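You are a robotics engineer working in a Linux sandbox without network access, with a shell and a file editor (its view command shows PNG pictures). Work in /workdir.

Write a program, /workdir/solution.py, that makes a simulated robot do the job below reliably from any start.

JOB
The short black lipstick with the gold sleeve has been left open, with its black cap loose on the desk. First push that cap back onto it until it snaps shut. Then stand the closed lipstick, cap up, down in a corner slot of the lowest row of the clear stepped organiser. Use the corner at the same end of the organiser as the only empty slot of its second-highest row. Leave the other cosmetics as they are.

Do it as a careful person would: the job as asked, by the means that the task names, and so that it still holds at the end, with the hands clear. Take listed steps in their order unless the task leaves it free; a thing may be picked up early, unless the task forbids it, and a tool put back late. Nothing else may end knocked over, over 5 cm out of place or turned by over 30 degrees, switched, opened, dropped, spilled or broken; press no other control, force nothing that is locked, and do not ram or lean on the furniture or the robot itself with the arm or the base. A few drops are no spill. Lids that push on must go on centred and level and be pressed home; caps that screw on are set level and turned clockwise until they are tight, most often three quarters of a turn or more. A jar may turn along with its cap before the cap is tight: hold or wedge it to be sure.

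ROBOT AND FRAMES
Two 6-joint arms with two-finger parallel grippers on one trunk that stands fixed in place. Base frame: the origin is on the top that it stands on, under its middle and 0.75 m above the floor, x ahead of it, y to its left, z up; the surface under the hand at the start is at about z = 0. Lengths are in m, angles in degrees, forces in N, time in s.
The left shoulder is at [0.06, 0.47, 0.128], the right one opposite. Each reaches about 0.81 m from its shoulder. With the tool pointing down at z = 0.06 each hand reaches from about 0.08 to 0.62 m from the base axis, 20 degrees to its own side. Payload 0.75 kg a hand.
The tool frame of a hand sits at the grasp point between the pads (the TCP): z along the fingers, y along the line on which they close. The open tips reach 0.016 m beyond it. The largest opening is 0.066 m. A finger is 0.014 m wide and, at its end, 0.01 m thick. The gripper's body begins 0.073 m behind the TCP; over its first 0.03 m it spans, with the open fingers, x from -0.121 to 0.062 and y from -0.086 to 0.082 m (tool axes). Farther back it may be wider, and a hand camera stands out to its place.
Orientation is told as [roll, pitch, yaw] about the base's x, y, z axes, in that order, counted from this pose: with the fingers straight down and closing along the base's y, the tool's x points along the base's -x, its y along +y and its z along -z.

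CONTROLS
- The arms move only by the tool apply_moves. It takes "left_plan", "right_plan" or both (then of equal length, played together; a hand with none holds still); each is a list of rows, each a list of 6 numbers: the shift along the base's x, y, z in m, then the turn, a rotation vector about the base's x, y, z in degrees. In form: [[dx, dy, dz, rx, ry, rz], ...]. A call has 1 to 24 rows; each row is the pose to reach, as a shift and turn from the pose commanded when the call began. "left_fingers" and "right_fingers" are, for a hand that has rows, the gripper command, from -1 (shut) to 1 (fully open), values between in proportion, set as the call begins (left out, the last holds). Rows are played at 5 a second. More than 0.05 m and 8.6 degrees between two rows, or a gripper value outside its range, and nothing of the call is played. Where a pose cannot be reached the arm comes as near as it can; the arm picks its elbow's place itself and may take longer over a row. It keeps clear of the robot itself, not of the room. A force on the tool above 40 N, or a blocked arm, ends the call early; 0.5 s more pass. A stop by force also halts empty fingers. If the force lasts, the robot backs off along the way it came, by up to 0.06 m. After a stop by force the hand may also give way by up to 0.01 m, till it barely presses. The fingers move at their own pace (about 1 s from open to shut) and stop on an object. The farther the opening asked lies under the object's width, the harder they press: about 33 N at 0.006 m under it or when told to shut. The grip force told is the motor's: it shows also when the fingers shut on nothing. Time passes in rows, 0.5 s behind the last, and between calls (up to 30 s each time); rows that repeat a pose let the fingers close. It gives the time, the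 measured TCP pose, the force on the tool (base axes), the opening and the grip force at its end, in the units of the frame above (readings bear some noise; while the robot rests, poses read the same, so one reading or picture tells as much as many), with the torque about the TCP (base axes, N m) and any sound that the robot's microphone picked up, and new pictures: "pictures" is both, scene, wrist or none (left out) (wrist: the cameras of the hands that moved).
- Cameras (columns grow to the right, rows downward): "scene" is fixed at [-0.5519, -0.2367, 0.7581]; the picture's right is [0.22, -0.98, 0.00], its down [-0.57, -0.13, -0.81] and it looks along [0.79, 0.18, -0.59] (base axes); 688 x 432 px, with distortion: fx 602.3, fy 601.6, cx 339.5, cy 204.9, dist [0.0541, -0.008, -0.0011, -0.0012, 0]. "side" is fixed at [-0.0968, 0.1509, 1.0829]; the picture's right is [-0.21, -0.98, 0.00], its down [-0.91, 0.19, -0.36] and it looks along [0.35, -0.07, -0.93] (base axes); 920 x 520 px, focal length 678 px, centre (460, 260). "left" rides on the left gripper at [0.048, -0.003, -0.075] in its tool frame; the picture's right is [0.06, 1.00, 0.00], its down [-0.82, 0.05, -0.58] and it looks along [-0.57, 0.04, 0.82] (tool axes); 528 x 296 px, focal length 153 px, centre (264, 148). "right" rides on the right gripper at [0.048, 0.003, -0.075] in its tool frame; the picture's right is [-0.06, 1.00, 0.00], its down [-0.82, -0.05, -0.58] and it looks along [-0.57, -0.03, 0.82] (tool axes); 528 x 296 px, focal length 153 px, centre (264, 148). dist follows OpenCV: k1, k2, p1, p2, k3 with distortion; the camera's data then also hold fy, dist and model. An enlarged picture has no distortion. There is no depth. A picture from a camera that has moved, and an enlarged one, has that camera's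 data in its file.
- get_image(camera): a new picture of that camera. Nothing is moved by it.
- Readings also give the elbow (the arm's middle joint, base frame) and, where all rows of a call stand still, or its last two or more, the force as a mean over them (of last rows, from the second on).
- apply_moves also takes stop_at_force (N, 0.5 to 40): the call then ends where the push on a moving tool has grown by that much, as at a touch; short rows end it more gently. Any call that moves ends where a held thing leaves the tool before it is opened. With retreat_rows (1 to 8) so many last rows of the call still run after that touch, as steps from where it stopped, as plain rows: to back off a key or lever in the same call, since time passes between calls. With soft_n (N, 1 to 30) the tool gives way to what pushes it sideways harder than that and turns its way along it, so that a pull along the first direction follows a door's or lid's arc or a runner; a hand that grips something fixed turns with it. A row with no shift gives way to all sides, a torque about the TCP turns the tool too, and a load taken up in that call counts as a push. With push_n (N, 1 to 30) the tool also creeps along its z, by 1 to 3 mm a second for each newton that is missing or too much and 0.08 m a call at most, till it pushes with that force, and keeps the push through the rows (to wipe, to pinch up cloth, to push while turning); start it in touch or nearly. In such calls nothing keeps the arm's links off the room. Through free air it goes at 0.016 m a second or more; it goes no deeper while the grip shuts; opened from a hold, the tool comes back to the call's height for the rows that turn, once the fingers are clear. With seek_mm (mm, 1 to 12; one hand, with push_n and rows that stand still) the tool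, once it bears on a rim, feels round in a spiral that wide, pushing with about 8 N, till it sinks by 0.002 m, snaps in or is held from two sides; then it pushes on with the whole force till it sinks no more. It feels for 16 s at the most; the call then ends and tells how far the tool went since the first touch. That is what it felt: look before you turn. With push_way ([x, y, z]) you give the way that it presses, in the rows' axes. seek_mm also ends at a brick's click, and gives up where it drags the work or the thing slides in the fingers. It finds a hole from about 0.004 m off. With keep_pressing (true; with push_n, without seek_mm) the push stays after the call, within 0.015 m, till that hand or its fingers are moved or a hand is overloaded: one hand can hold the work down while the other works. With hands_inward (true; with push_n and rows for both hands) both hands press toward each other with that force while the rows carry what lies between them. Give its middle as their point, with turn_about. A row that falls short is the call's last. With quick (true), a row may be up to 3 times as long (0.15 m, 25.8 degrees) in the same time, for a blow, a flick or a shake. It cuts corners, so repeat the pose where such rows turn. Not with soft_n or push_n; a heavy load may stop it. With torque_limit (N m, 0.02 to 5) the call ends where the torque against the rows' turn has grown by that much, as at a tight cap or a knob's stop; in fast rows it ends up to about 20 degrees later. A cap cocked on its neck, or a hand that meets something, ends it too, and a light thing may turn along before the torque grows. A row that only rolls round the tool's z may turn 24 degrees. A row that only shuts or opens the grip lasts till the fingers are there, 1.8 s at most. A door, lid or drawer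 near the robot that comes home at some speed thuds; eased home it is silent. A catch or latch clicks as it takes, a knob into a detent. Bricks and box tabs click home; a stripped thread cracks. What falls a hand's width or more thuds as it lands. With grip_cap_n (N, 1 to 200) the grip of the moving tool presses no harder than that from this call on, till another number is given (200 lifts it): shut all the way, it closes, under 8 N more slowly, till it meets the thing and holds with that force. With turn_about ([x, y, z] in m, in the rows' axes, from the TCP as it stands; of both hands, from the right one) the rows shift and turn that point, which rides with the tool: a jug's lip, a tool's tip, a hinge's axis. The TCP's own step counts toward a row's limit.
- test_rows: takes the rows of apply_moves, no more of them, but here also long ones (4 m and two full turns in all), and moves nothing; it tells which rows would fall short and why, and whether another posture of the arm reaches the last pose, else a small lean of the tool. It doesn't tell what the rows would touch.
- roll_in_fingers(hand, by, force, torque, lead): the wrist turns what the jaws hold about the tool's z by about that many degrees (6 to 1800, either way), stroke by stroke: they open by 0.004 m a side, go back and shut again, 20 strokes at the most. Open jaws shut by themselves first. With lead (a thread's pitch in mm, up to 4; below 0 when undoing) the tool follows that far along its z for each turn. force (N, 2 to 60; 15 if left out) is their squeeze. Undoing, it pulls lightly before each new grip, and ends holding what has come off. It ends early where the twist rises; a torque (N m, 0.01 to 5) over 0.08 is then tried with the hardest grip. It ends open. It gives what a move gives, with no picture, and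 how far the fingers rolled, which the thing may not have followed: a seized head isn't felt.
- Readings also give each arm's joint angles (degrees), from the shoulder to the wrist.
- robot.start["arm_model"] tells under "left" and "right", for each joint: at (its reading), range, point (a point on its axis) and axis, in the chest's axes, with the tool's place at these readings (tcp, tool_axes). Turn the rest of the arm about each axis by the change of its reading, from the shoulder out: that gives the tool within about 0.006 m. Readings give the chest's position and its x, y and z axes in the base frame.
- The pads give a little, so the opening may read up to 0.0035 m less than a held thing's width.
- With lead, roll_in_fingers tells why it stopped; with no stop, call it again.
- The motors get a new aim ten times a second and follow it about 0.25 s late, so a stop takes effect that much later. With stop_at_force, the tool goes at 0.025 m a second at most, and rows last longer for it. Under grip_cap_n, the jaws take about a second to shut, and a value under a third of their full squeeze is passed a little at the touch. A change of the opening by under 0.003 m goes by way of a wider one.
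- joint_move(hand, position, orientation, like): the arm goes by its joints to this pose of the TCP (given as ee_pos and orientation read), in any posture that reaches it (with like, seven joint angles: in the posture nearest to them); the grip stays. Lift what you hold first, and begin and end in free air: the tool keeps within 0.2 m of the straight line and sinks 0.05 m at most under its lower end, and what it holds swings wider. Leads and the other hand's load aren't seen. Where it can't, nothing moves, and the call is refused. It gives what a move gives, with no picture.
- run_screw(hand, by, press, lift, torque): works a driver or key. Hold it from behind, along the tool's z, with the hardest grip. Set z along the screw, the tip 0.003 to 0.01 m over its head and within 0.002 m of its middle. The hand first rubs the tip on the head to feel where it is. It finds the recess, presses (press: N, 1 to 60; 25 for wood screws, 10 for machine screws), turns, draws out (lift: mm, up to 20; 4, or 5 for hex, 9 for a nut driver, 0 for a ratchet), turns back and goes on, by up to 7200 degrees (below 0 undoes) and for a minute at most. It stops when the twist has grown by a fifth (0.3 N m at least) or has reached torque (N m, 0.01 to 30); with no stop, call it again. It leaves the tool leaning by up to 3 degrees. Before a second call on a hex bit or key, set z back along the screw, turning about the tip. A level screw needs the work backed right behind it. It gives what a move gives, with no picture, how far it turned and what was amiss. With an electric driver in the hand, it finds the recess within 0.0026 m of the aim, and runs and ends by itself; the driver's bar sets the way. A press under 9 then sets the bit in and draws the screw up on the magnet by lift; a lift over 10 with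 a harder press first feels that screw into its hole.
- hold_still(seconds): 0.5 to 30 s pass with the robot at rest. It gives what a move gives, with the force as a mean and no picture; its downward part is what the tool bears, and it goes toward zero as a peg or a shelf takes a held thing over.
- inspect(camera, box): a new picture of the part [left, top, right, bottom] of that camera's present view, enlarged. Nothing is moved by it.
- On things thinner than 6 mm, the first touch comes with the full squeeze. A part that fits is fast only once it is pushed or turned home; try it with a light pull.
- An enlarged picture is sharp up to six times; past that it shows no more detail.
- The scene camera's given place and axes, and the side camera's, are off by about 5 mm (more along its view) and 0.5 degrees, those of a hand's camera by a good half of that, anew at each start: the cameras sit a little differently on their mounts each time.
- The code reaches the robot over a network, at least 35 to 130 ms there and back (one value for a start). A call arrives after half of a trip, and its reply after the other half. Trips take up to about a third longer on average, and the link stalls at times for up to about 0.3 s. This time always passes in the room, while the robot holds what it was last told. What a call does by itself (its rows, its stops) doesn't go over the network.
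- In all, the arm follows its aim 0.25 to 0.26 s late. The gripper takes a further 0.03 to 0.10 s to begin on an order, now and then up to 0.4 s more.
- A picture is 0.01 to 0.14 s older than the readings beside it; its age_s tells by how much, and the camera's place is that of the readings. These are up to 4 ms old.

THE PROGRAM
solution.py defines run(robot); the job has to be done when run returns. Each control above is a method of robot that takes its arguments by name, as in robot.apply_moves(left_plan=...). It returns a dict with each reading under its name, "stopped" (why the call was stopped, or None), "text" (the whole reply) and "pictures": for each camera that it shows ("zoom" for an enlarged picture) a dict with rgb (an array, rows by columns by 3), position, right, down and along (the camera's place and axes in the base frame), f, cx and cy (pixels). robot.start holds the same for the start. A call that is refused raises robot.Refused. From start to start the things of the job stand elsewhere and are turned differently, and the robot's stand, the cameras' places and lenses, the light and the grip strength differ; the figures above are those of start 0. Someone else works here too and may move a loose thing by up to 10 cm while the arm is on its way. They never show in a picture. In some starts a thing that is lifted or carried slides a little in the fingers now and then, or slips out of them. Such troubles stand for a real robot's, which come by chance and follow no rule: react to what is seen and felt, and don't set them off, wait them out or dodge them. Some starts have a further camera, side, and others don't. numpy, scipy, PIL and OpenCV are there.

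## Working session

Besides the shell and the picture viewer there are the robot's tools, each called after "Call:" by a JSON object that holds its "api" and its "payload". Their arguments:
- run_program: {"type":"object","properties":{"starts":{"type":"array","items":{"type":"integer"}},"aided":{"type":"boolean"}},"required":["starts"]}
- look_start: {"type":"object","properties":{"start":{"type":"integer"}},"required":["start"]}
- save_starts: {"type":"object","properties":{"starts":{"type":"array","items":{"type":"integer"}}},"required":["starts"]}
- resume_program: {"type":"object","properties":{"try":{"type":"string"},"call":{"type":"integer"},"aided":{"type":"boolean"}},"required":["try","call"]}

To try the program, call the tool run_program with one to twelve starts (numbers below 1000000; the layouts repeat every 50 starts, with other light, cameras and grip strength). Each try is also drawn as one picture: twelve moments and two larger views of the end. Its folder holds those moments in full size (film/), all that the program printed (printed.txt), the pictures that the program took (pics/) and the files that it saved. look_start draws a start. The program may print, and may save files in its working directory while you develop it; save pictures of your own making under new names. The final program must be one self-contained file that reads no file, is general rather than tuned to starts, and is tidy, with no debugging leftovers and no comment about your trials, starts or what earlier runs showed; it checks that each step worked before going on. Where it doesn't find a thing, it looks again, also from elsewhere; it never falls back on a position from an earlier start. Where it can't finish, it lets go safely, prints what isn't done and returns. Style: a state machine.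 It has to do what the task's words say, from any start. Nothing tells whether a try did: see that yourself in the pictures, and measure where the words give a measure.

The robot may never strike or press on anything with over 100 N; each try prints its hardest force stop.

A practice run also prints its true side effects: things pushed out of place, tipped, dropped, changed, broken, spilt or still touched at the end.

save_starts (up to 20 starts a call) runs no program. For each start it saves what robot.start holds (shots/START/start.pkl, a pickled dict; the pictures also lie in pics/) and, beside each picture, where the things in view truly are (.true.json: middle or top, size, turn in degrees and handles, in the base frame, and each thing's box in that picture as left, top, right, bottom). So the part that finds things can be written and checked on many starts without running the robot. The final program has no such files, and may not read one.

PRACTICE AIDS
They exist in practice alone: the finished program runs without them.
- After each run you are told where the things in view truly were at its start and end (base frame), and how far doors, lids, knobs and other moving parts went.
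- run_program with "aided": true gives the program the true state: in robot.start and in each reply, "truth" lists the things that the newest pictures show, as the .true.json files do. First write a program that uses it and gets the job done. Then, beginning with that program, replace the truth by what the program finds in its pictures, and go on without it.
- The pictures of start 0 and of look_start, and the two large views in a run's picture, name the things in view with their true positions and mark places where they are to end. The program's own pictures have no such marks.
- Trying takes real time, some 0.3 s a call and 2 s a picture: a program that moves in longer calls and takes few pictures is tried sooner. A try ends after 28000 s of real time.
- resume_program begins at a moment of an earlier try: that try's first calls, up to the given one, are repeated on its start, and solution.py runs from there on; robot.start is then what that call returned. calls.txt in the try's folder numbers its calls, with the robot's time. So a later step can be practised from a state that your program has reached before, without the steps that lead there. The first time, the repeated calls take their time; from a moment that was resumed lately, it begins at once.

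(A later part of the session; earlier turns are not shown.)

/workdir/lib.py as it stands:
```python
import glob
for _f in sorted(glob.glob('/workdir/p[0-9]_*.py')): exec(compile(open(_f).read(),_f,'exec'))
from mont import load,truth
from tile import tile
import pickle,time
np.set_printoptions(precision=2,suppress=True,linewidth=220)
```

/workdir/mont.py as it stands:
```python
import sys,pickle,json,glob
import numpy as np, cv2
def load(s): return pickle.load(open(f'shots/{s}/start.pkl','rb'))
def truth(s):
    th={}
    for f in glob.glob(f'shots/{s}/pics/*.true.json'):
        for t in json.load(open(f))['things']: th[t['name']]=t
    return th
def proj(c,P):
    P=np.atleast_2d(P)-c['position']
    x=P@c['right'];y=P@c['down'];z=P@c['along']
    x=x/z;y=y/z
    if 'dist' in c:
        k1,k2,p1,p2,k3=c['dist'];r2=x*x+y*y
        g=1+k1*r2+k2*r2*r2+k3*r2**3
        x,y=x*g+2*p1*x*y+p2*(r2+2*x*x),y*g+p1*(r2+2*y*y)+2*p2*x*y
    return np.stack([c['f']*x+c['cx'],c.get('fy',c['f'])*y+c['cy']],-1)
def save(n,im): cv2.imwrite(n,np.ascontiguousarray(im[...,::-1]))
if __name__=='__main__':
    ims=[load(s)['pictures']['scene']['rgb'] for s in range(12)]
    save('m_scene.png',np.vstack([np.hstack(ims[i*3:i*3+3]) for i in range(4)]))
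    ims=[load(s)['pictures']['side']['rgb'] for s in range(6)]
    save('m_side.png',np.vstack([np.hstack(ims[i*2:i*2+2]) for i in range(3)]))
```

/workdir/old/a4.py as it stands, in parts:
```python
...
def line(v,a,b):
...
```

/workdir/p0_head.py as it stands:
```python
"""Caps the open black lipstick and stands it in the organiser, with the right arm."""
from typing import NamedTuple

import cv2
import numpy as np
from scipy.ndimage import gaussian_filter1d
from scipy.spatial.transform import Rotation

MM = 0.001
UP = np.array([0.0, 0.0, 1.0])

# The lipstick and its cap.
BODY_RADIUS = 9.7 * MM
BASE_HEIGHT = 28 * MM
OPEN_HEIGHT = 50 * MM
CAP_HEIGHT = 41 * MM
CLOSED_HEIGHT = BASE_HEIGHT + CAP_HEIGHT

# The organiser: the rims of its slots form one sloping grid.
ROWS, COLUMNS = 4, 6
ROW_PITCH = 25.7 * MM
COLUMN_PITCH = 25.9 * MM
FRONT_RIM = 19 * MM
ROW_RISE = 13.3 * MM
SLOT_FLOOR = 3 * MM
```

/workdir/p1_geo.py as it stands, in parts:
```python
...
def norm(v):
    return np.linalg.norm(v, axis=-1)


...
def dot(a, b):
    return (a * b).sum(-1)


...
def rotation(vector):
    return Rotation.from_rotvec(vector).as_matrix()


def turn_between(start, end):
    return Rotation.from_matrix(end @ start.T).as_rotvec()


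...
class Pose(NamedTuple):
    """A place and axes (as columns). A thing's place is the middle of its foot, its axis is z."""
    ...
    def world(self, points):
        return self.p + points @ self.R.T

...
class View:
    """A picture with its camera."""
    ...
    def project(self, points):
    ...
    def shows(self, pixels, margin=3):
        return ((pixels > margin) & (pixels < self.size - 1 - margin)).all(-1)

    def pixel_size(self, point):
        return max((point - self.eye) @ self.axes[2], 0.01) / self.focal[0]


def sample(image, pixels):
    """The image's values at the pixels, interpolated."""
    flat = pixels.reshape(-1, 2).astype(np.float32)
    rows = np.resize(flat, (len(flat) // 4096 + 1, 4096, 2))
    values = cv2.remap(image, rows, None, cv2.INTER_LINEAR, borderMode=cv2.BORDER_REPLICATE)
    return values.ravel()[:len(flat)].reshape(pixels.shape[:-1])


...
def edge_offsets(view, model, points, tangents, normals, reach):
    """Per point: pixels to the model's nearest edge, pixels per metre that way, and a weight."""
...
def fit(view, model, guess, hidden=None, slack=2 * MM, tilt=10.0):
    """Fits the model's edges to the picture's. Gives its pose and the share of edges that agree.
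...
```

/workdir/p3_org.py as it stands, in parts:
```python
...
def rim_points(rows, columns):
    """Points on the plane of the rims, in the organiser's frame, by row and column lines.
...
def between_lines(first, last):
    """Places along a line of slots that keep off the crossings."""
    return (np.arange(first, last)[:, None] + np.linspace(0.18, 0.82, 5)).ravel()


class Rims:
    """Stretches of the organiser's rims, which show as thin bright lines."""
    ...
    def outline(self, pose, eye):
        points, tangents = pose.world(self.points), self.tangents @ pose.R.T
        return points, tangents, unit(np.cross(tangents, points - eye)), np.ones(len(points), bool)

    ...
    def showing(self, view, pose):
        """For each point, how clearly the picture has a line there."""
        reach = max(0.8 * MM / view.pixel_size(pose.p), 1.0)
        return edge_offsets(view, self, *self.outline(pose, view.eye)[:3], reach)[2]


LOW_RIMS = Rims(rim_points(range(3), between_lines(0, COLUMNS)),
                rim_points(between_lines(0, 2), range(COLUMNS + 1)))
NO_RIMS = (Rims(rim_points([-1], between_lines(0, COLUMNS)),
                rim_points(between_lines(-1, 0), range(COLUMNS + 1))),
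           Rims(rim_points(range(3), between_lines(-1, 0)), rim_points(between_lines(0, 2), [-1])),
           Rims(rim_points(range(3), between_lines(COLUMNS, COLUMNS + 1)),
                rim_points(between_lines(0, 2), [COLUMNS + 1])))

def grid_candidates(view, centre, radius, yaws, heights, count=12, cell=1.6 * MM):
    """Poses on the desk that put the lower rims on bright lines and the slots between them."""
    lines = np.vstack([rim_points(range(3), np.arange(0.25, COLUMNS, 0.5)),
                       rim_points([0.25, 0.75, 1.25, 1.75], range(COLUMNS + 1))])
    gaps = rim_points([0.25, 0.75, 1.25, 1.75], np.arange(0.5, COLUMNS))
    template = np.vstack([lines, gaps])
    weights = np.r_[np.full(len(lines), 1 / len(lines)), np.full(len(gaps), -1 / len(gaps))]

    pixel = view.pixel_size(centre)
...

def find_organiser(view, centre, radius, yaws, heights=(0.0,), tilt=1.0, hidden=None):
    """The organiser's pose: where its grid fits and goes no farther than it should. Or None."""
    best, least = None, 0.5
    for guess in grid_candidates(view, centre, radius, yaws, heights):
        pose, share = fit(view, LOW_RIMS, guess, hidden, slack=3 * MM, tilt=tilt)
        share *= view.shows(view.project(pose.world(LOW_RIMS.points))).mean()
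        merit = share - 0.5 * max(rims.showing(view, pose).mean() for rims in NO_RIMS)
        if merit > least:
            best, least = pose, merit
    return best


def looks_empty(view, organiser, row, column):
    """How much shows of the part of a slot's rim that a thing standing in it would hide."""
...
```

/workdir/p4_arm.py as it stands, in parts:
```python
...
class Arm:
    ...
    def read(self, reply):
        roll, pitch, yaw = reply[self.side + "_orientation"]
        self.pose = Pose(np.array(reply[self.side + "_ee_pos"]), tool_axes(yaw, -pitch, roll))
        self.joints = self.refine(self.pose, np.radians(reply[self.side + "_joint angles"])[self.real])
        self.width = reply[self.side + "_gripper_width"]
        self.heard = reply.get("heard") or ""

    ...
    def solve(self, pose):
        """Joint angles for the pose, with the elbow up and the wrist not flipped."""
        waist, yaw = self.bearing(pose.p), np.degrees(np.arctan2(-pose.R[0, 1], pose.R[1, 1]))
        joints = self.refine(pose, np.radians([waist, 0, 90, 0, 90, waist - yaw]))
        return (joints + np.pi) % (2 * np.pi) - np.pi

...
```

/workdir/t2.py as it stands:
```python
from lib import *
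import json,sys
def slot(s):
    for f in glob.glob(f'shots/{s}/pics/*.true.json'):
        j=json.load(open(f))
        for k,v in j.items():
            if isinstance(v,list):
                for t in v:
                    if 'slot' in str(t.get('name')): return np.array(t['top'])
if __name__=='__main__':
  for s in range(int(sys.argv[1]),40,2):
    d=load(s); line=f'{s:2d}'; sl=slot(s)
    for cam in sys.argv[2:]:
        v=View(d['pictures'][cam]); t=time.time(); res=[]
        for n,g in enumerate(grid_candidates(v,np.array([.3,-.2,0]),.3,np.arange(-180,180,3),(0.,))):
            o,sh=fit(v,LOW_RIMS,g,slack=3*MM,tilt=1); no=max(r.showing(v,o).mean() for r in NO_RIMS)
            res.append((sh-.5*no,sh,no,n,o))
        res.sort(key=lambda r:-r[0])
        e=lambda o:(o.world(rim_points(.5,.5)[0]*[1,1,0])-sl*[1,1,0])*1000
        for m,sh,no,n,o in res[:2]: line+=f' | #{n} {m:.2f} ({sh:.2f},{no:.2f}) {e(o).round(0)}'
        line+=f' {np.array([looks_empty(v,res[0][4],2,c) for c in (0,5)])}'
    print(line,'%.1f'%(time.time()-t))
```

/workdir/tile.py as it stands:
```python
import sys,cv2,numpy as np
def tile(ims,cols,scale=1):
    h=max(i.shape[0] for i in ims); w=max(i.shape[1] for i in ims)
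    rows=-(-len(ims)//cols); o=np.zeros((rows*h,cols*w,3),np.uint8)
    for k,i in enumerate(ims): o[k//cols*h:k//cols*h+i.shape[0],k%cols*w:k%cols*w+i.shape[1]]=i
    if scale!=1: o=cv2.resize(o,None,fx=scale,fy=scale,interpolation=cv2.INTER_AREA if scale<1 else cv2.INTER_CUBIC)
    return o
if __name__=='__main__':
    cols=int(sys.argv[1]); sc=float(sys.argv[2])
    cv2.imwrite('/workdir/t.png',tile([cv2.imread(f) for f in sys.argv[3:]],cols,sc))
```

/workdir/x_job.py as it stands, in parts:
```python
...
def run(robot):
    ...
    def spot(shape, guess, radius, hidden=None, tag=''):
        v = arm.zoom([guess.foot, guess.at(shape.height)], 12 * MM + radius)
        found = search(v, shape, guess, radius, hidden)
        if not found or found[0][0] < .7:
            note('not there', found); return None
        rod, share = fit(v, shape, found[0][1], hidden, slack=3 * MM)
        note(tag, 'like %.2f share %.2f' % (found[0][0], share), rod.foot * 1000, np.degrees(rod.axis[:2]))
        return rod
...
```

```bash
cd /workdir; python3 - <<'E'
s=open('p3_org.py').read()
a=s.index("def grid_candidates"); b=s.index("def find_organiser")
s=s[:a]+'''def line_map(layer, degrees):
    """Where a map of the desk has a thin bright line that runs in the given direction."""
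    way = np.array([np.sin(np.radians(degrees)), np.cos(np.radians(degrees))])
    stroke, flanks = np.zeros((7, 7), np.float32), np.zeros((7, 7), np.uint8)
    cv2.line(stroke, *np.round(3 + np.outer([-3, 3], way)).astype(int).tolist(), 1.0)
    flanks[tuple(np.round(3 + np.outer([-2.4, 2.4], way * [1, -1])).astype(int).T)] = 1
    along = cv2.filter2D(layer, -1, stroke / stroke.sum())
    lift = np.clip((along - cv2.dilate(along, flanks)) / 0.05, 0, 1)
    return cv2.blur(cv2.dilate(lift, np.ones((2, 2))), (2, 2), anchor=(0, 0))


def grid_candidates(view, centre, radius, yaws, heights, count=8, cell=1.6 * MM):
    """Poses on the desk that put the most of the lower rims on bright lines; best first."""
    rims = Rims(rim_points(range(3), np.arange(0.5, COLUMNS)),
                rim_points([0.25, 0.75, 1.25, 1.75], range(COLUMNS + 1)))
    size, border = 2 * int(radius / cell) + 1, int(norm(rims.points).max() / cell) + 2
    steps = (np.arange(size + 2 * border) - size // 2 - border) * cell
    desk = centre + np.stack(np.broadcast_arrays(steps[:, None], steps, 0.0), -1)
    smooth = cv2.GaussianBlur(np.log(view.grey + 12), (0, 0), 0.4 * cell / view.pixel_size(centre))

    @cache
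    def layer(z):
        return sample(smooth, view.project(desk + z * UP))

    @cache
    def lines(z, degrees):
        return line_map(layer(z), degrees)

    found = []
    for height, yaw in product(heights, yaws):
        axes = rotation(np.radians(yaw) * UP)
        points, tangents, _, _ = rims.outline(Pose(centre + height * UP, axes), view.eye)
        rays = points - view.eye
        seen_as = tangents - rays * tangents[:, 2:] / rays[:, 2:]
        directions = np.round(np.degrees(np.arctan2(seen_as[:, 1], seen_as[:, 0])) / 15) % 12 * 15
        corners = np.round((points - centre) / cell).astype(int) + border
        score = sum(lines(z, degrees)[i:i + size, j:j + size]
                    for (i, j, _), z, degrees in zip(corners, points[:, 2], directions)) / len(points)
        peaks = (score == cv2.dilate(score, np.ones((9, 9)))) & (score > max(0.7 * score.max(), 0.3))
        found += [(score[i, j], Pose(desk[i + border, j + border] + height * UP, axes))
                  for i, j in np.argwhere(peaks)]
    chosen = []
    for _, pose in sorted(found, key=lambda entry: -entry[0]):
        if len(chosen) < count and all(norm(pose.p - other.p) > 12 * MM for other in chosen):
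            chosen.append(pose)
    return chosen


'''+s[b:]
open('p3_org.py','w').write(s)
s=open('p0_head.py').read()
s=s.replace("from typing","from functools import cache\nfrom itertools import product\nfrom typing")
open('p0_head.py','w').write(s)
E
python3 --version
(OMP_NUM_THREADS=1 python3 t2.py 0 scene > o0.txt &  OMP_NUM_THREADS=1 python3 t2.py 1 scene > o1.txt; wait); sort -n o0.txt o1.txt
```

```text
Python 3.13.15
 0 | #1 0.79 (0.93,0.28) [  7. -12.  -6.] | #0 0.54 (0.88,0.68) [ 38. -12.   4.] [1. 0.] 3.1
 1 | #0 0.92 (0.98,0.12) [-8. 11. -1.] | #1 0.55 (0.92,0.74) [26. 14.  4.] [0.95 0.12] 3.1
 2 | #0 0.78 (0.81,0.07) [3. 6. 2.] | #1 0.62 (0.84,0.45) [35.  7. 10.] [0.64 0.  ] 2.7
 3 | #0 0.53 (0.69,0.32) [-1. -5.  2.] | #1 0.41 (0.64,0.47) [ -1. -30.   2.] [0.1  0.43] 2.8
 4 | #1 0.83 (0.96,0.24) [-9.  5. -4.] | #0 0.58 (0.94,0.71) [24.  6.  4.] [1.   0.26] 3.0
 5 | #0 0.59 (0.64,0.12) [16.  8.  1.] | #1 0.53 (0.66,0.26) [56. 11.  1.] [0.   0.09] 3.1
 6 | #0 0.66 (0.79,0.27) [3. 9. 3.] | #1 0.61 (0.78,0.34) [42. 12.  6.] [0.73 0.  ] 2.6
 7 | #0 0.89 (0.96,0.13) [ 3. 12.  2.] | #4 0.63 (0.81,0.36) [ 50. 143.   6.] [0.98 0.04] 3.3
 8 | #0 0.90 (0.99,0.19) [6. 4. 1.] | #1 0.65 (0.93,0.55) [46.  4.  6.] [1.   0.43] 2.6
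 9 | #1 0.82 (0.92,0.21) [-8. -8. -6.] | #0 0.64 (0.89,0.51) [24. -8.  2.] [0.98 0.  ] 2.7
10 | #1 0.79 (0.88,0.16) [-6. -2. -1.] | #0 0.64 (0.81,0.35) [27. -0.  6.] [0.82 0.  ] 2.8
11 | #0 0.88 (1.00,0.23) [-2.  1. -2.] | #1 0.49 (0.93,0.89) [35.  3.  4.] [1.   0.18] 2.8
12 | #0 0.91 (0.97,0.14) [-2. 10. -3.] | #2 0.66 (0.88,0.44) [28. 11.  7.] [1. 0.] 3.0
13 | #1 0.79 (0.91,0.22) [-2.  7. -2.] | #0 0.64 (0.94,0.59) [32.  9.  6.] [0.97 0.29] 2.9
14 | #0 0.85 (1.00,0.30) [-3.  9. -7.] | #3 0.42 (0.89,0.94) [ -2. -16.  -6.] [0.09 0.09] 3.0
15 | #2 0.59 (0.68,0.18) [-5. -1. -4.] | #0 0.57 (0.69,0.24) [34.  1.  2.] [0.98 0.  ] 3.7
16 | #1 0.76 (0.87,0.22) [-12.   3.  -6.] | #0 0.59 (0.88,0.58) [21.  6.  1.] [0.91 0.  ] 3.1
17 | #2 0.78 (0.84,0.13) [-21.   5.  -3.] | #0 0.64 (0.89,0.51) [21. 10. -1.] [0.88 0.  ] 3.6
18 | #1 0.73 (0.84,0.23) [-9.  4. -5.] | #0 0.62 (0.89,0.54) [22.  5.  4.] [0.98 0.12] 3.3
19 | #0 0.92 (0.97,0.10) [ 8.  2. -0.] | #1 0.55 (0.91,0.72) [42.  5.  8.] [0.79 0.17] 3.2
20 | #1 0.81 (0.91,0.20) [-3. 13. -3.] | #0 0.59 (0.89,0.62) [30. 16.  5.] [0.93 0.  ] 2.8
21 | #0 0.92 (0.94,0.05) [12.  5.  2.] | #2 0.59 (0.86,0.54) [48.  9.  9.] [0.86 0.  ] 3.1
22 | #2 0.88 (0.94,0.11) [-5.  4. -9.] | #0 0.65 (0.89,0.48) [27.  4. -3.] [1.  0.2] 2.9
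23 | #0 0.72 (0.85,0.25) [ -2. -19.  -3.] | #1 0.63 (0.89,0.51) [ 25. -19.   9.] [0.97 0.  ] 3.4
24 | #0 0.80 (0.95,0.29) [ 7. -2. -3.] | #1 0.59 (0.89,0.60) [41. -1.  4.] [1. 0.] 2.7
25 | #0 0.85 (0.94,0.19) [ 5.  5. -1.] | #5 0.60 (0.68,0.16) [14.  5.  2.] [0.95 0.  ] 3.0
26 | #1 0.80 (0.91,0.22) [ 2.  4. -6.] | #0 0.60 (0.91,0.62) [35.  6.  3.] [0.99 0.  ] 2.7
27 | #1 0.82 (0.87,0.10) [-12.  -7. -10.] | #0 0.65 (0.89,0.49) [15. -7.  1.] [0.81 0.  ] 2.8
28 | #0 0.93 (1.00,0.14) [ -1. -10.  -8.] | #1 0.59 (0.93,0.68) [29. -9.  1.] [0.92 0.03] 2.8
29 | #0 0.96 (0.99,0.06) [-9.  7. -9.] | #3 0.49 (0.86,0.74) [-10. -20.  -8.] [0.7 0.1] 2.7
30 | #0 0.73 (0.86,0.24) [33. -5.  5.] | #1 0.72 (0.81,0.19) [ 0. -5. -0.] [0.12 0.27] 2.6
31 | #0 0.97 (1.00,0.07) [  5. -10.  -3.] | #1 0.67 (0.93,0.51) [ 32. -10.  10.] [1. 0.] 3.3
32 | #1 0.90 (1.00,0.20) [ 5. -8. -3.] | #6 0.61 (0.78,0.34) [ 35. 123.   0.] [1. 0.] 2.7
33 | #1 0.86 (1.00,0.29) [-4.  3. -4.] | #0 0.55 (0.94,0.79) [27.  3.  6.] [1. 0.] 3.0
34 | #0 0.89 (0.94,0.09) [11. 17.  2.] | #1 0.68 (0.91,0.47) [46. 19.  5.] [0.95 0.31] 2.5
35 | #1 0.89 (0.95,0.13) [-4. -3. -5.] | #0 0.55 (0.91,0.71) [26. -2.  4.] [0.93 0.07] 3.2
36 | #1 0.81 (0.94,0.25) [-10.   7.  -8.] | #0 0.62 (0.92,0.60) [21.  8.  1.] [0.99 0.  ] 2.7
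37 | #0 0.66 (0.81,0.30) [-3. -7. -1.] | #1 0.61 (0.84,0.46) [29. -8.  9.] [0.91 0.  ] 2.9
38 | #0 0.96 (1.00,0.08) [ 3.  3. -0.] | #1 0.58 (0.93,0.69) [34.  5.  6.] [0.9  0.15] 2.6
39 | #0 0.90 (0.99,0.19) [-4. -8.  0.] | #4 0.65 (1.00,0.70) [ 69. 121.  -1.] [0.94 0.43] 2.9/workdir/p3_org.py:59: RuntimeWarning: overflow encountered in divide
  lift = np.clip((along - cv2.dilate(along, flanks)) / 0.05, 0, 1)
/workdir/p3_org.py:59: RuntimeWarning: overflow encountered in divide
  lift = np.clip((along - cv2.dilate(along, flanks)) / 0.05, 0, 1)
```

```bash
cd /workdir; sed -i 's/cv2.dilate(along, flanks))/cv2.dilate(along, flanks, borderType=cv2.BORDER_REFLECT))/' p3_org.py; cat > t3.py <<'E'
from lib import *
log=pickle.load(open('runs/010_start9/log.pkl','rb')); ims=[]
for i in (3,4,7,8,11,12,15,16,20,27,29):
    p=list(log[i][2]['pictures'].values())[0]; v=View(p); t=time.time(); res=[]
    for n,g in enumerate(grid_candidates(v,np.array([.32,-.1,0]),.05,np.arange(-9,10,3),(-.01,0.,.01))):
        o,sh=fit(v,LOW_RIMS,g,slack=3*MM,tilt=5); no=max(r.showing(v,o).mean() for r in NO_RIMS); vis=v.shows(v.project(o.world(LOW_RIMS.points))).mean()
        res.append((sh*vis-.5*no,sh,no,n,o))
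    res.sort(key=lambda r:-r[0]); line=f'{i}'
    e=lambda o:(o.world(rim_points(.5,.5)[0]*[1,1,0]))*1000
    for m,sh,no,n,o in res[:2]: line+=f' | #{n} {m:.2f} ({sh:.2f},{no:.2f}) {e(o).round(1)} {np.degrees(turn_between(np.eye(3),o.R)).round(1)}'
    o=res[0][4]; print(line,np.array([looks_empty(v,o,2,c) for c in range(6)]),'%.1f'%(time.time()-t))
    im=np.ascontiguousarray(p['rgb'][...,::-1])
    for a in v.project(o.world(rim_points(range(5),range(7)))): cv2.circle(im,(int(round(a[0])),int(round(a[1]))),1,(0,255,0),-1)
    ims.append(cv2.resize(im,(528,296),interpolation=cv2.INTER_AREA))
cv2.imwrite('t.png',tile(ims,3))
E
python3 t3.py
```

```text
3 | #0 0.85 (0.91,0.12) [ 350.3 -172.8   -2.8] [1.3 0.2 0.3] | #6 0.59 (0.62,0.06) [ 324.  -172.9  -14.5] [1.  0.8 0.3] [0.98 0.   0.14 0.14 0.04 0.  ] 0.5
4 | #0 0.87 (0.91,0.08) [ 351.5 -172.5   -4.2] [ 1.8 -1.3  0.5] | #1 0.42 (0.78,0.72) [ 352.3 -198.3   -5.1] [ 1.9 -2.4  0.6] [1.   0.   0.16 0.   0.   0.  ] 0.5
7 | #0 0.69 (0.90,0.14) [ 349.  -200.5   -1.9] [-0.4 -0.2  0. ] | #1 0.48 (0.99,0.41) [ 349.2 -174.2   -2.4] [ 0.5 -0.4  0.4] [0.   1.   0.13 0.44 0.29 0.  ] 0.4
8 | #0 0.69 (0.84,0.06) [ 349.6 -200.3   -2.4] [-0.1 -0.9  0.2] | #1 0.69 (0.99,0.01) [ 349.7 -174.1   -2.9] [ 0.5 -1.   0.3] [0.   1.   0.   0.12 0.25 0.  ] 0.4
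11 | #1 0.78 (0.88,0.20) [ 349.4 -172.    -3.9] [1.5 1.3 0.3] | #2 0.48 (0.80,0.64) [ 349.5 -198.    -4.3] [1.5 1.  0.2] [1.   0.08 0.05 0.28 0.14 0.11] 0.4
12 | #1 0.93 (0.94,0.02) [ 349.4 -171.8   -4.1] [1.7 1.6 0.5] | #6 0.37 (0.51,0.27) [ 360.7 -172.6    3.2] [1.1 1.2 0.1] [0.   0.   0.   0.   0.08 0.14] 0.4
15 | #0 0.86 (0.99,0.27) [ 348.1 -173.    -2.6] [1.  1.3 0.3] | #5 0.57 (0.71,0.27) [ 323.  -172.9  -15. ] [1.1 0.2 0.3] [0.   0.   0.12 0.15 0.12 0.05] 0.4
16 | #0 0.95 (0.99,0.07) [ 348.2 -172.8   -2.8] [1.1 1.2 0.4] | #6 0.59 (0.66,0.13) [ 322.5 -172.8  -14.9] [1.  1.1 0.3] [0.   0.   0.   0.   0.12 0.  ] 0.5
20 | #0 0.81 (0.95,0.28) [ 348.4 -173.7   -3. ] [1.  1.5 0.4] | #6 0.67 (0.71,0.08) [ 322.6 -173.6  -15.2] [1.  1.3 0.3] [0.   0.   0.   0.   0.14 0.  ] 0.4
27 | #0 0.93 (1.00,0.14) [ 345.  -187.3   -8.9] [0.8 5.9 0.7] | #1 0.56 (0.83,0.54) [ 371.7 -187.3    2.4] [0.8 3.7 0.7] [0. 0. 0. 0. 0. 0.] 0.5
29 | #0 0.57 (0.64,0.14) [ 349.5 -183.4    7.4] [ 0.3 -1.5  0.6] | #2 0.56 (0.64,0.16) [ 349.6 -183.5    5.9] [-0.  -1.2  0.6] [0.04 0.   0.   0.   0.   0.  ] 0.5
```

View /workdir/t.png

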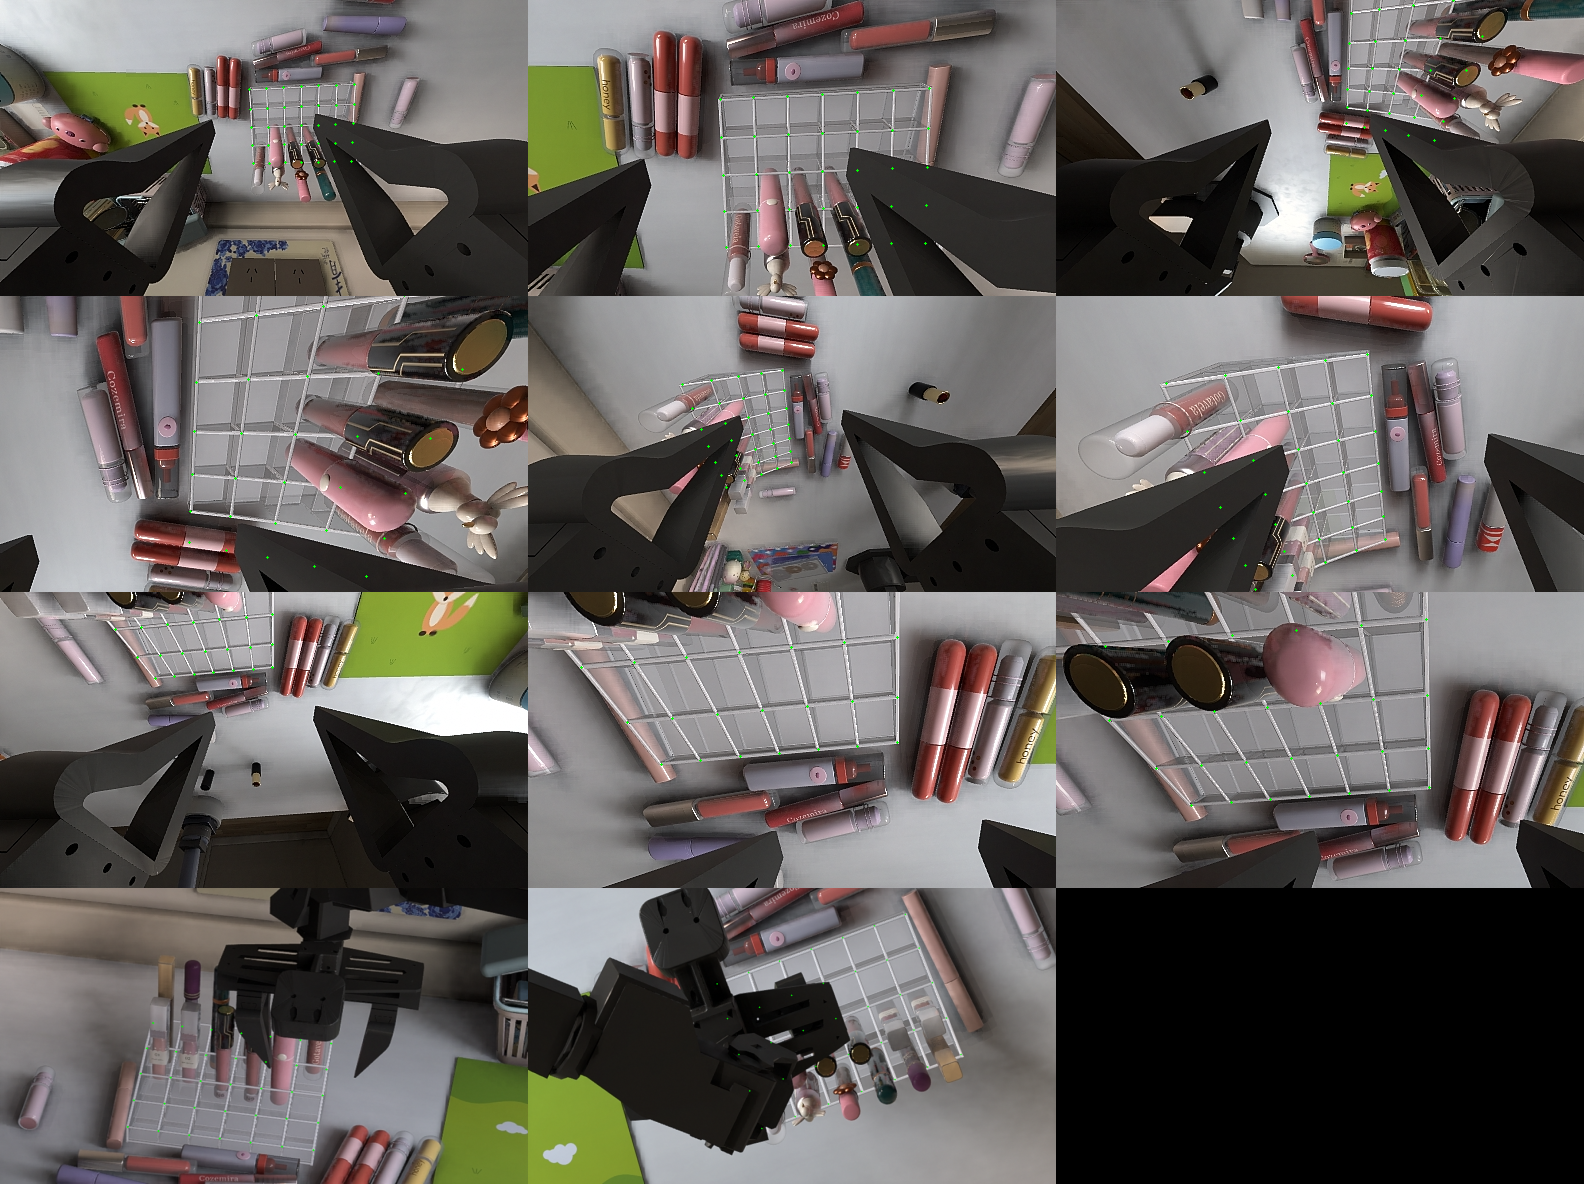

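```bash
cd /workdir; cat > t4.py <<'E'
from lib import *
from t2 import slot
ALL=Rims(rim_points(range(5), between_lines(0, COLUMNS)),rim_points(between_lines(0, 4), range(COLUMNS + 1)))
for cam in ('scene','side'):
    E=[];D=[]
    for s in range(40):
        d=load(s); sl=slot(s); v=View(d['pictures'][cam]); c=sl*[1,1,0]+[-.0141,.0645,0]
        best=None
        for g in grid_candidates(v,c,.025,[0,1,2],(0.,),count=3):
            o,sh=fit(v,ALL,g,slack=3*MM,tilt=.05)
            if best is None or sh>best[0]: best=(sh,o)
        if best and best[0]>.55:
            o=best[1]; E.append((o.world(rim_points(.5,.5)[0]*[1,1,0])-sl*[1,1,0])*1000); D.append((c-v.eye)*1000)
    E=np.array(E); print(cam,len(E),E.mean(0),np.median(E,0),E.std(0),np.mean(D,0))
# in-plane ratio from hand zooms
log=pickle.load(open('runs/010_start9/log.pkl','rb'))
for i in (4,5,8,9,12,13,16,17,20):
    v=View(log[i][2]['pictures']['zoom']); best=None
    for g in grid_candidates(v,np.array([.335,-.1085,0]),.008,[0,1],(-.006,-.003,0.),count=3):
        o,sh=fit(v,ALL,g,slack=3*MM,tilt=5)
        if best is None or sh>best[0]: best=(sh,o)
    if not best: continue
    o=best[1]; P,T,N,_=ALL.outline(o,v.eye); off,sc,w=edge_offsets(v,ALL,P,T,N,2.5)
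    L=ALL.points; stretch=(L-[0,0,FRONT_RIM])*[1,0,1]@o.R.T
    J=np.c_[N,np.cross(P-o.p,N),dot(N,stretch)]*sc[:,None]; x=np.zeros(7)
    for it in range(8):
        W=w/(1+((off-J@x)/.4)**2); x=np.linalg.solve(J.T@(J*W[:,None]),J.T@(W*off))
    r=(off-J@x)/sc*1000
    print(i,'share %.2f'%best[0],'stretch %.2f%%'%(x[6]*100),'pose',o.world(rim_points(.5,.5)[0]*[1,1,0])*1000,np.degrees(turn_between(np.eye(3),o.R)),'row res',np.array([np.median(r[:150][k::5][w[:150][k::5]>.5]) for k in range(5)]),'col res',np.array([np.median(r[150:][20*k:20*k+20][w[150:][20*k:20*k+20]>.5]) for k in range(7)]))
E
python3 t4.py 2>&1 | grep -v Warn | grep -v "ret ="
```

```text
  return _methods._mean(a, axis=axis, dtype=dtype,
scene 38 [-0.44  1.31 -3.48] [-1.48  3.51 -2.83] [5.75 7.94 4.53] [ 826.01  152.56 -796.12]
side 39 [-0.33  0.16 -1.56] [ 0.04  0.35 -1.63] [5.28 3.33 4.15] [  315.83   -91.63 -1054.38]
4 share 0.69 stretch -0.60% pose [ 351.33 -172.62   -3.79] [ 1.56 -1.17  0.44] row res [-0.15  0.08  0.19 -0.42 -0.31] col res [ 0.1  -0.16  0.13 -0.01  0.12  0.03 -0.18]
5 share 0.87 stretch -1.81% pose [ 352.   -172.77   -4.43] [ 1.31 -2.19  0.41] row res [-0.02  0.05 -0.05   nan   nan] col res [ 0.04 -0.17  0.07 -0.04 -0.01   nan   nan]
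8 share 0.74 stretch -0.17% pose [ 349.84 -173.87   -2.74] [ 0.91 -1.21  0.47] row res [-0.01 -0.03  0.18 -0.17 -0.49] col res [-0.04 -0.03 -0.01 -0.02 -0.01   nan   nan]
9 share 0.78 stretch 0.28% pose [ 350.03 -174.99   -3.26] [-0.57 -1.29  0.21] row res [-0.02  0.01  0.15 -0.27   nan] col res [ 0.02 -0.    0.01   nan   nan   nan   nan]
12 share 0.67 stretch -0.58% pose [ 349.55 -172.27   -3.25] [1.2  1.04 0.42] row res [-0.02 -0.02  0.09 -0.53 -0.67] col res [ 0.02 -0.02  0.02 -0.05  0.03 -0.05  0.12]
13 share 0.89 stretch 1.15% pose [ 349.82 -172.23   -3.32] [1.41 0.44 0.49] row res [ 0.01 -0.04  0.13 -0.2    nan] col res [-0.01  0.01 -0.05   nan   nan   nan   nan]
16 share 0.93 stretch -0.35% pose [ 348.12 -172.89   -2.45] [0.99 1.36 0.37] row res [-0.08  0.1  -0.02   nan   nan] col res [-0.03  0.05  0.04  0.09 -0.01 -0.08  0.03]
17 share 0.99 stretch -1.22% pose [ 348.34 -172.95   -2.67] [0.89 1.04 0.36] row res [-0.02  0.04 -0.02   nan   nan] col res [ 0.02 -0.01  0.02  0.03   nan   nan   nan]
20 share 0.79 stretch 0.10% pose [ 348.66 -173.96   -2.48] [0.71 1.05 0.38] row res [-0.07  0.09 -0.05 -0.     nan] col res [-0.04  0.07  0.04  0.12 -0.06  0.1  -0.11]
```

```bash
cd /workdir; ls; cat mk.sh lib.py; cat p0_head.py p1_geo.py
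```

```text
arm1.py
dev.py
kin.py
lib.py
mk.sh
mont.py
o0.txt
o1.py
o1.txt
old
p0_head.py
p1_geo.py
p2_round.py
p3_org.py
p4_arm.py
pics
plot.py
runs
shots
solution.py
start0
summ.py
t.png
t1.py
t2.py
t3.py
t4.py
tile.py
v1.py
x_job.py
#!/bin/bash
cd /workdir; cat p[0-9]_*.py "$@" > solution.py; python3 -c "import ast;ast.parse(open('solution.py').read())"
import glob
for _f in sorted(glob.glob('/workdir/p[0-9]_*.py')): exec(compile(open(_f).read(),_f,'exec'))
from mont import load,truth
from tile import tile
import pickle,time
np.set_printoptions(precision=2,suppress=True,linewidth=220)
"""Caps the open black lipstick and stands it in the organiser, with the right arm."""
from functools import cache
from itertools import product
from typing import NamedTuple

import cv2
import numpy as np
from scipy.ndimage import gaussian_filter1d
from scipy.spatial.transform import Rotation

MM = 0.001
UP = np.array([0.0, 0.0, 1.0])

# The lipstick and its cap.
BODY_RADIUS = 9.7 * MM
BASE_HEIGHT = 28 * MM
OPEN_HEIGHT = 50 * MM
CAP_HEIGHT = 41 * MM
CLOSED_HEIGHT = BASE_HEIGHT + CAP_HEIGHT

# The organiser: the rims of its slots form one sloping grid.
ROWS, COLUMNS = 4, 6
ROW_PITCH = 25.7 * MM
COLUMN_PITCH = 25.9 * MM
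FRONT_RIM = 19 * MM
ROW_RISE = 13.3 * MM
SLOT_FLOOR = 3 * MM


# ---------------------------------------------------------------- geometry

def norm(v):
    return np.linalg.norm(v, axis=-1)


def unit(v):
    return v / np.maximum(norm(v), 1e-12)[..., None]


def dot(a, b):
    return (a * b).sum(-1)


def across(v, axis=UP):
    """The part of v that is square to the axis."""
    return v - dot(v, axis)[..., None] * axis


def rotation(vector):
    return Rotation.from_rotvec(vector).as_matrix()


def turn_between(start, end):
    return Rotation.from_matrix(end @ start.T).as_rotvec()


def angle_between(a, b):
    return np.degrees(np.arctan2(norm(np.cross(a, b)), a @ b))


def aligning(a, b):
    """The least rotation that takes direction a to direction b."""
    return rotation(unit(np.cross(a, b)) * np.radians(angle_between(a, b)))


def tool_axes(yaw, lean=0.0, roll=0.0):
    """Tool orientation; a positive lean brings the wrist over to the camera's side."""
    turned = Rotation.from_euler("xyz", [roll, -lean, yaw], degrees=True)
    return turned.as_matrix() @ np.diag([-1.0, 1.0, -1.0])


class Pose(NamedTuple):
    """A place and axes (as columns). A thing's place is the middle of its foot, its axis is z."""
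    p: np.ndarray
    R: np.ndarray = np.eye(3)

    @property
    def axis(self):
        return self.R[:, 2]

    def at(self, height):
        return self.p + height * self.axis

    def shifted(self, by):
        return Pose(self.p + by, self.R)

    def local(self, points):
        return (points - self.p) @ self.R

    def world(self, points):
        return self.p + points @ self.R.T

    def into(self, frame):
        return Pose(frame.local(self.p), frame.R.T @ self.R)

    def out_of(self, frame):
        return Pose(frame.world(self.p), frame.R @ self.R)

    def hides(self, points, eye, radius, low, high):
        """Which points a cylinder on this axis covers, seen from the eye."""
        start, way = points - self.p, eye - points
        flat_start, flat_way = across(start, self.axis), across(way, self.axis)
        a, b = dot(flat_way, flat_way) + 1e-15, dot(flat_start, flat_way)
        root = np.sqrt(np.maximum(b * b - a * (dot(flat_start, flat_start) - radius ** 2), 0))
        ends = [(h - start @ self.axis) / (way @ self.axis + 1e-12) for h in (low, high)]
        enters = np.maximum(np.maximum((-b - root) / a, np.minimum(*ends)), 0.002)
        return enters < np.minimum((-b + root) / a, np.maximum(*ends))


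# ---------------------------------------------------------------- pictures

class View:
    """A picture with its camera."""

    def __init__(self, picture):
        rgb = np.asarray(picture["rgb"], np.float32)
        self.grey = rgb.mean(2)
        self.gold = rgb[..., 0] - rgb[..., 2]
        self.size = np.array(rgb.shape[1::-1])
        self.eye = np.array(picture["position"], float)
        self.axes = Rotation.from_matrix(
            [picture["right"], picture["down"], picture["along"]]).as_matrix()
        self.focal = np.array([picture["f"], picture.get("fy") or picture["f"]], float)
        self.centre = np.array([picture["cx"], picture["cy"]]) - 0.5
        self.distortion = picture.get("dist")

    def project(self, points):
        local = (points - self.eye) @ self.axes.T
        flat = local[..., :2] / np.maximum(local[..., 2:], 1e-3)
        if self.distortion is not None:
            k1, k2, p1, p2, k3 = self.distortion
            r2 = np.minimum(dot(flat, flat), 4.0)[..., None]
            gain = 1 + r2 * (k1 + r2 * (k2 + r2 * k3)) + 2 * (flat @ [p2, p1])[..., None]
            flat = flat * gain + r2 * np.array([p2, p1])
        return flat * self.focal + self.centre

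    def shows(self, pixels, margin=3):
        return ((pixels > margin) & (pixels < self.size - 1 - margin)).all(-1)

    def pixel_size(self, point):
        return max((point - self.eye) @ self.axes[2], 0.01) / self.focal[0]


def sample(image, pixels):
    """The image's values at the pixels, interpolated."""
    flat = pixels.reshape(-1, 2).astype(np.float32)
    rows = np.resize(flat, (len(flat) // 4096 + 1, 4096, 2))
    values = cv2.remap(image, rows, None, cv2.INTER_LINEAR, borderMode=cv2.BORDER_REPLICATE)
    return values.ravel()[:len(flat)].reshape(pixels.shape[:-1])


def enlarge(robot, name, camera, points, margin):
    """An enlarged picture of the points, with so many metres to spare around them."""
    pixels = camera.project(np.array(points))
    spare = margin / camera.pixel_size(np.mean(points, 0))
    share = np.clip(((np.ptp(pixels, axis=0) + 2 * spare) / camera.size).max(), 1 / 6, 1)
    size = np.floor(share * camera.size)
    corner = np.clip(np.round((pixels.min(0) + pixels.max(0) - size) / 2), 0, camera.size - size)
    box = [int(edge) for edge in (*corner, *(corner + size))]
    return View(robot.inspect(camera=name, box=box)["pictures"]["zoom"])


def edge_offsets(view, model, points, tangents, normals, reach):
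    """Per point: pixels to the model's nearest edge, pixels per metre that way, and a weight."""
    pixels = view.project(points)
    along = unit(view.project(points + 1e-4 * tangents) - pixels)
    out = along[:, ::-1] * [1, -1]
    scale = dot(view.project(points + 1e-4 * normals) - pixels, out) / 1e-4
    out *= np.sign(scale)[:, None]
    steps = np.arange(-reach - 8, reach + 8.01, 0.5)
    grid = (pixels[:, None, None] + steps[:, None, None] * out[:, None, None]
            + np.array([[-1.5], [0], [1.5]]) * along[:, None, None])
    strength = model.strength(view, grid, view.pixel_size(points.mean(0)))
    peaks = (strength >= np.roll(strength, 1, 1)) & (strength >= np.roll(strength, -1, 1))
    merit = peaks * strength * np.exp(-0.5 * (steps / reach) ** 2)
    rows, best = np.arange(len(points)), np.where(np.abs(steps) > reach, -1e9, merit).argmax(1)
    before, top, after = (strength[rows, best + k] for k in (-1, 0, 1))
    fine = 0.5 * (before - after) / np.minimum(before - 2 * top + after, -1e-6)
    weight = np.minimum(top, 1) * (peaks[rows, best] & (top > 0.17) & view.shows(pixels))
    return steps[best] + 0.5 * np.clip(fine, -1, 1), np.abs(scale), weight


def fit(view, model, guess, hidden=None, slack=2 * MM, tilt=10.0):
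    """Fits the model's edges to the picture's. Gives its pose and the share of edges that agree.

    slack is how far off the guess may be in the picture, tilt how stiffly its axes are held.
    """
    pose = guess
    prior = np.diag([1e4] * 3 + [np.radians(tilt) ** -2] * 3)
    for reach in [*np.geomspace(max(slack / view.pixel_size(guess.p), 2.0), 2.0, 5), 2.0]:
        points, tangents, normals, seen = model.outline(pose, view.eye)
        offsets, scale, weight = edge_offsets(view, model, points, tangents, normals, reach)
        seen = seen & view.shows(view.project(points))
        if hidden:
            seen &= ~hidden(points, view.eye)
        jacobian = np.c_[normals, np.cross(points - pose.p, normals)] * scale[:, None]
        pull = prior @ np.r_[guess.p - pose.p, turn_between(pose.R, guess.R)]
        step = np.zeros(6)
        for _ in range(6):
            trust = weight * seen / (1 + ((offsets - jacobian @ step) / (0.2 * reach)) ** 2)
            step = np.linalg.solve(jacobian.T @ (jacobian * trust[:, None]) + prior,
                                   jacobian.T @ (trust * offsets) + pull)
        pose = Pose(pose.p + step[:3], rotation(step[3:]) @ pose.R)
    agree = seen & (weight > 0) & (np.abs(offsets - jacobian @ step) < 1.2)
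    return pose, agree.sum() / max(seen.sum(), 0.3 * len(seen))
```

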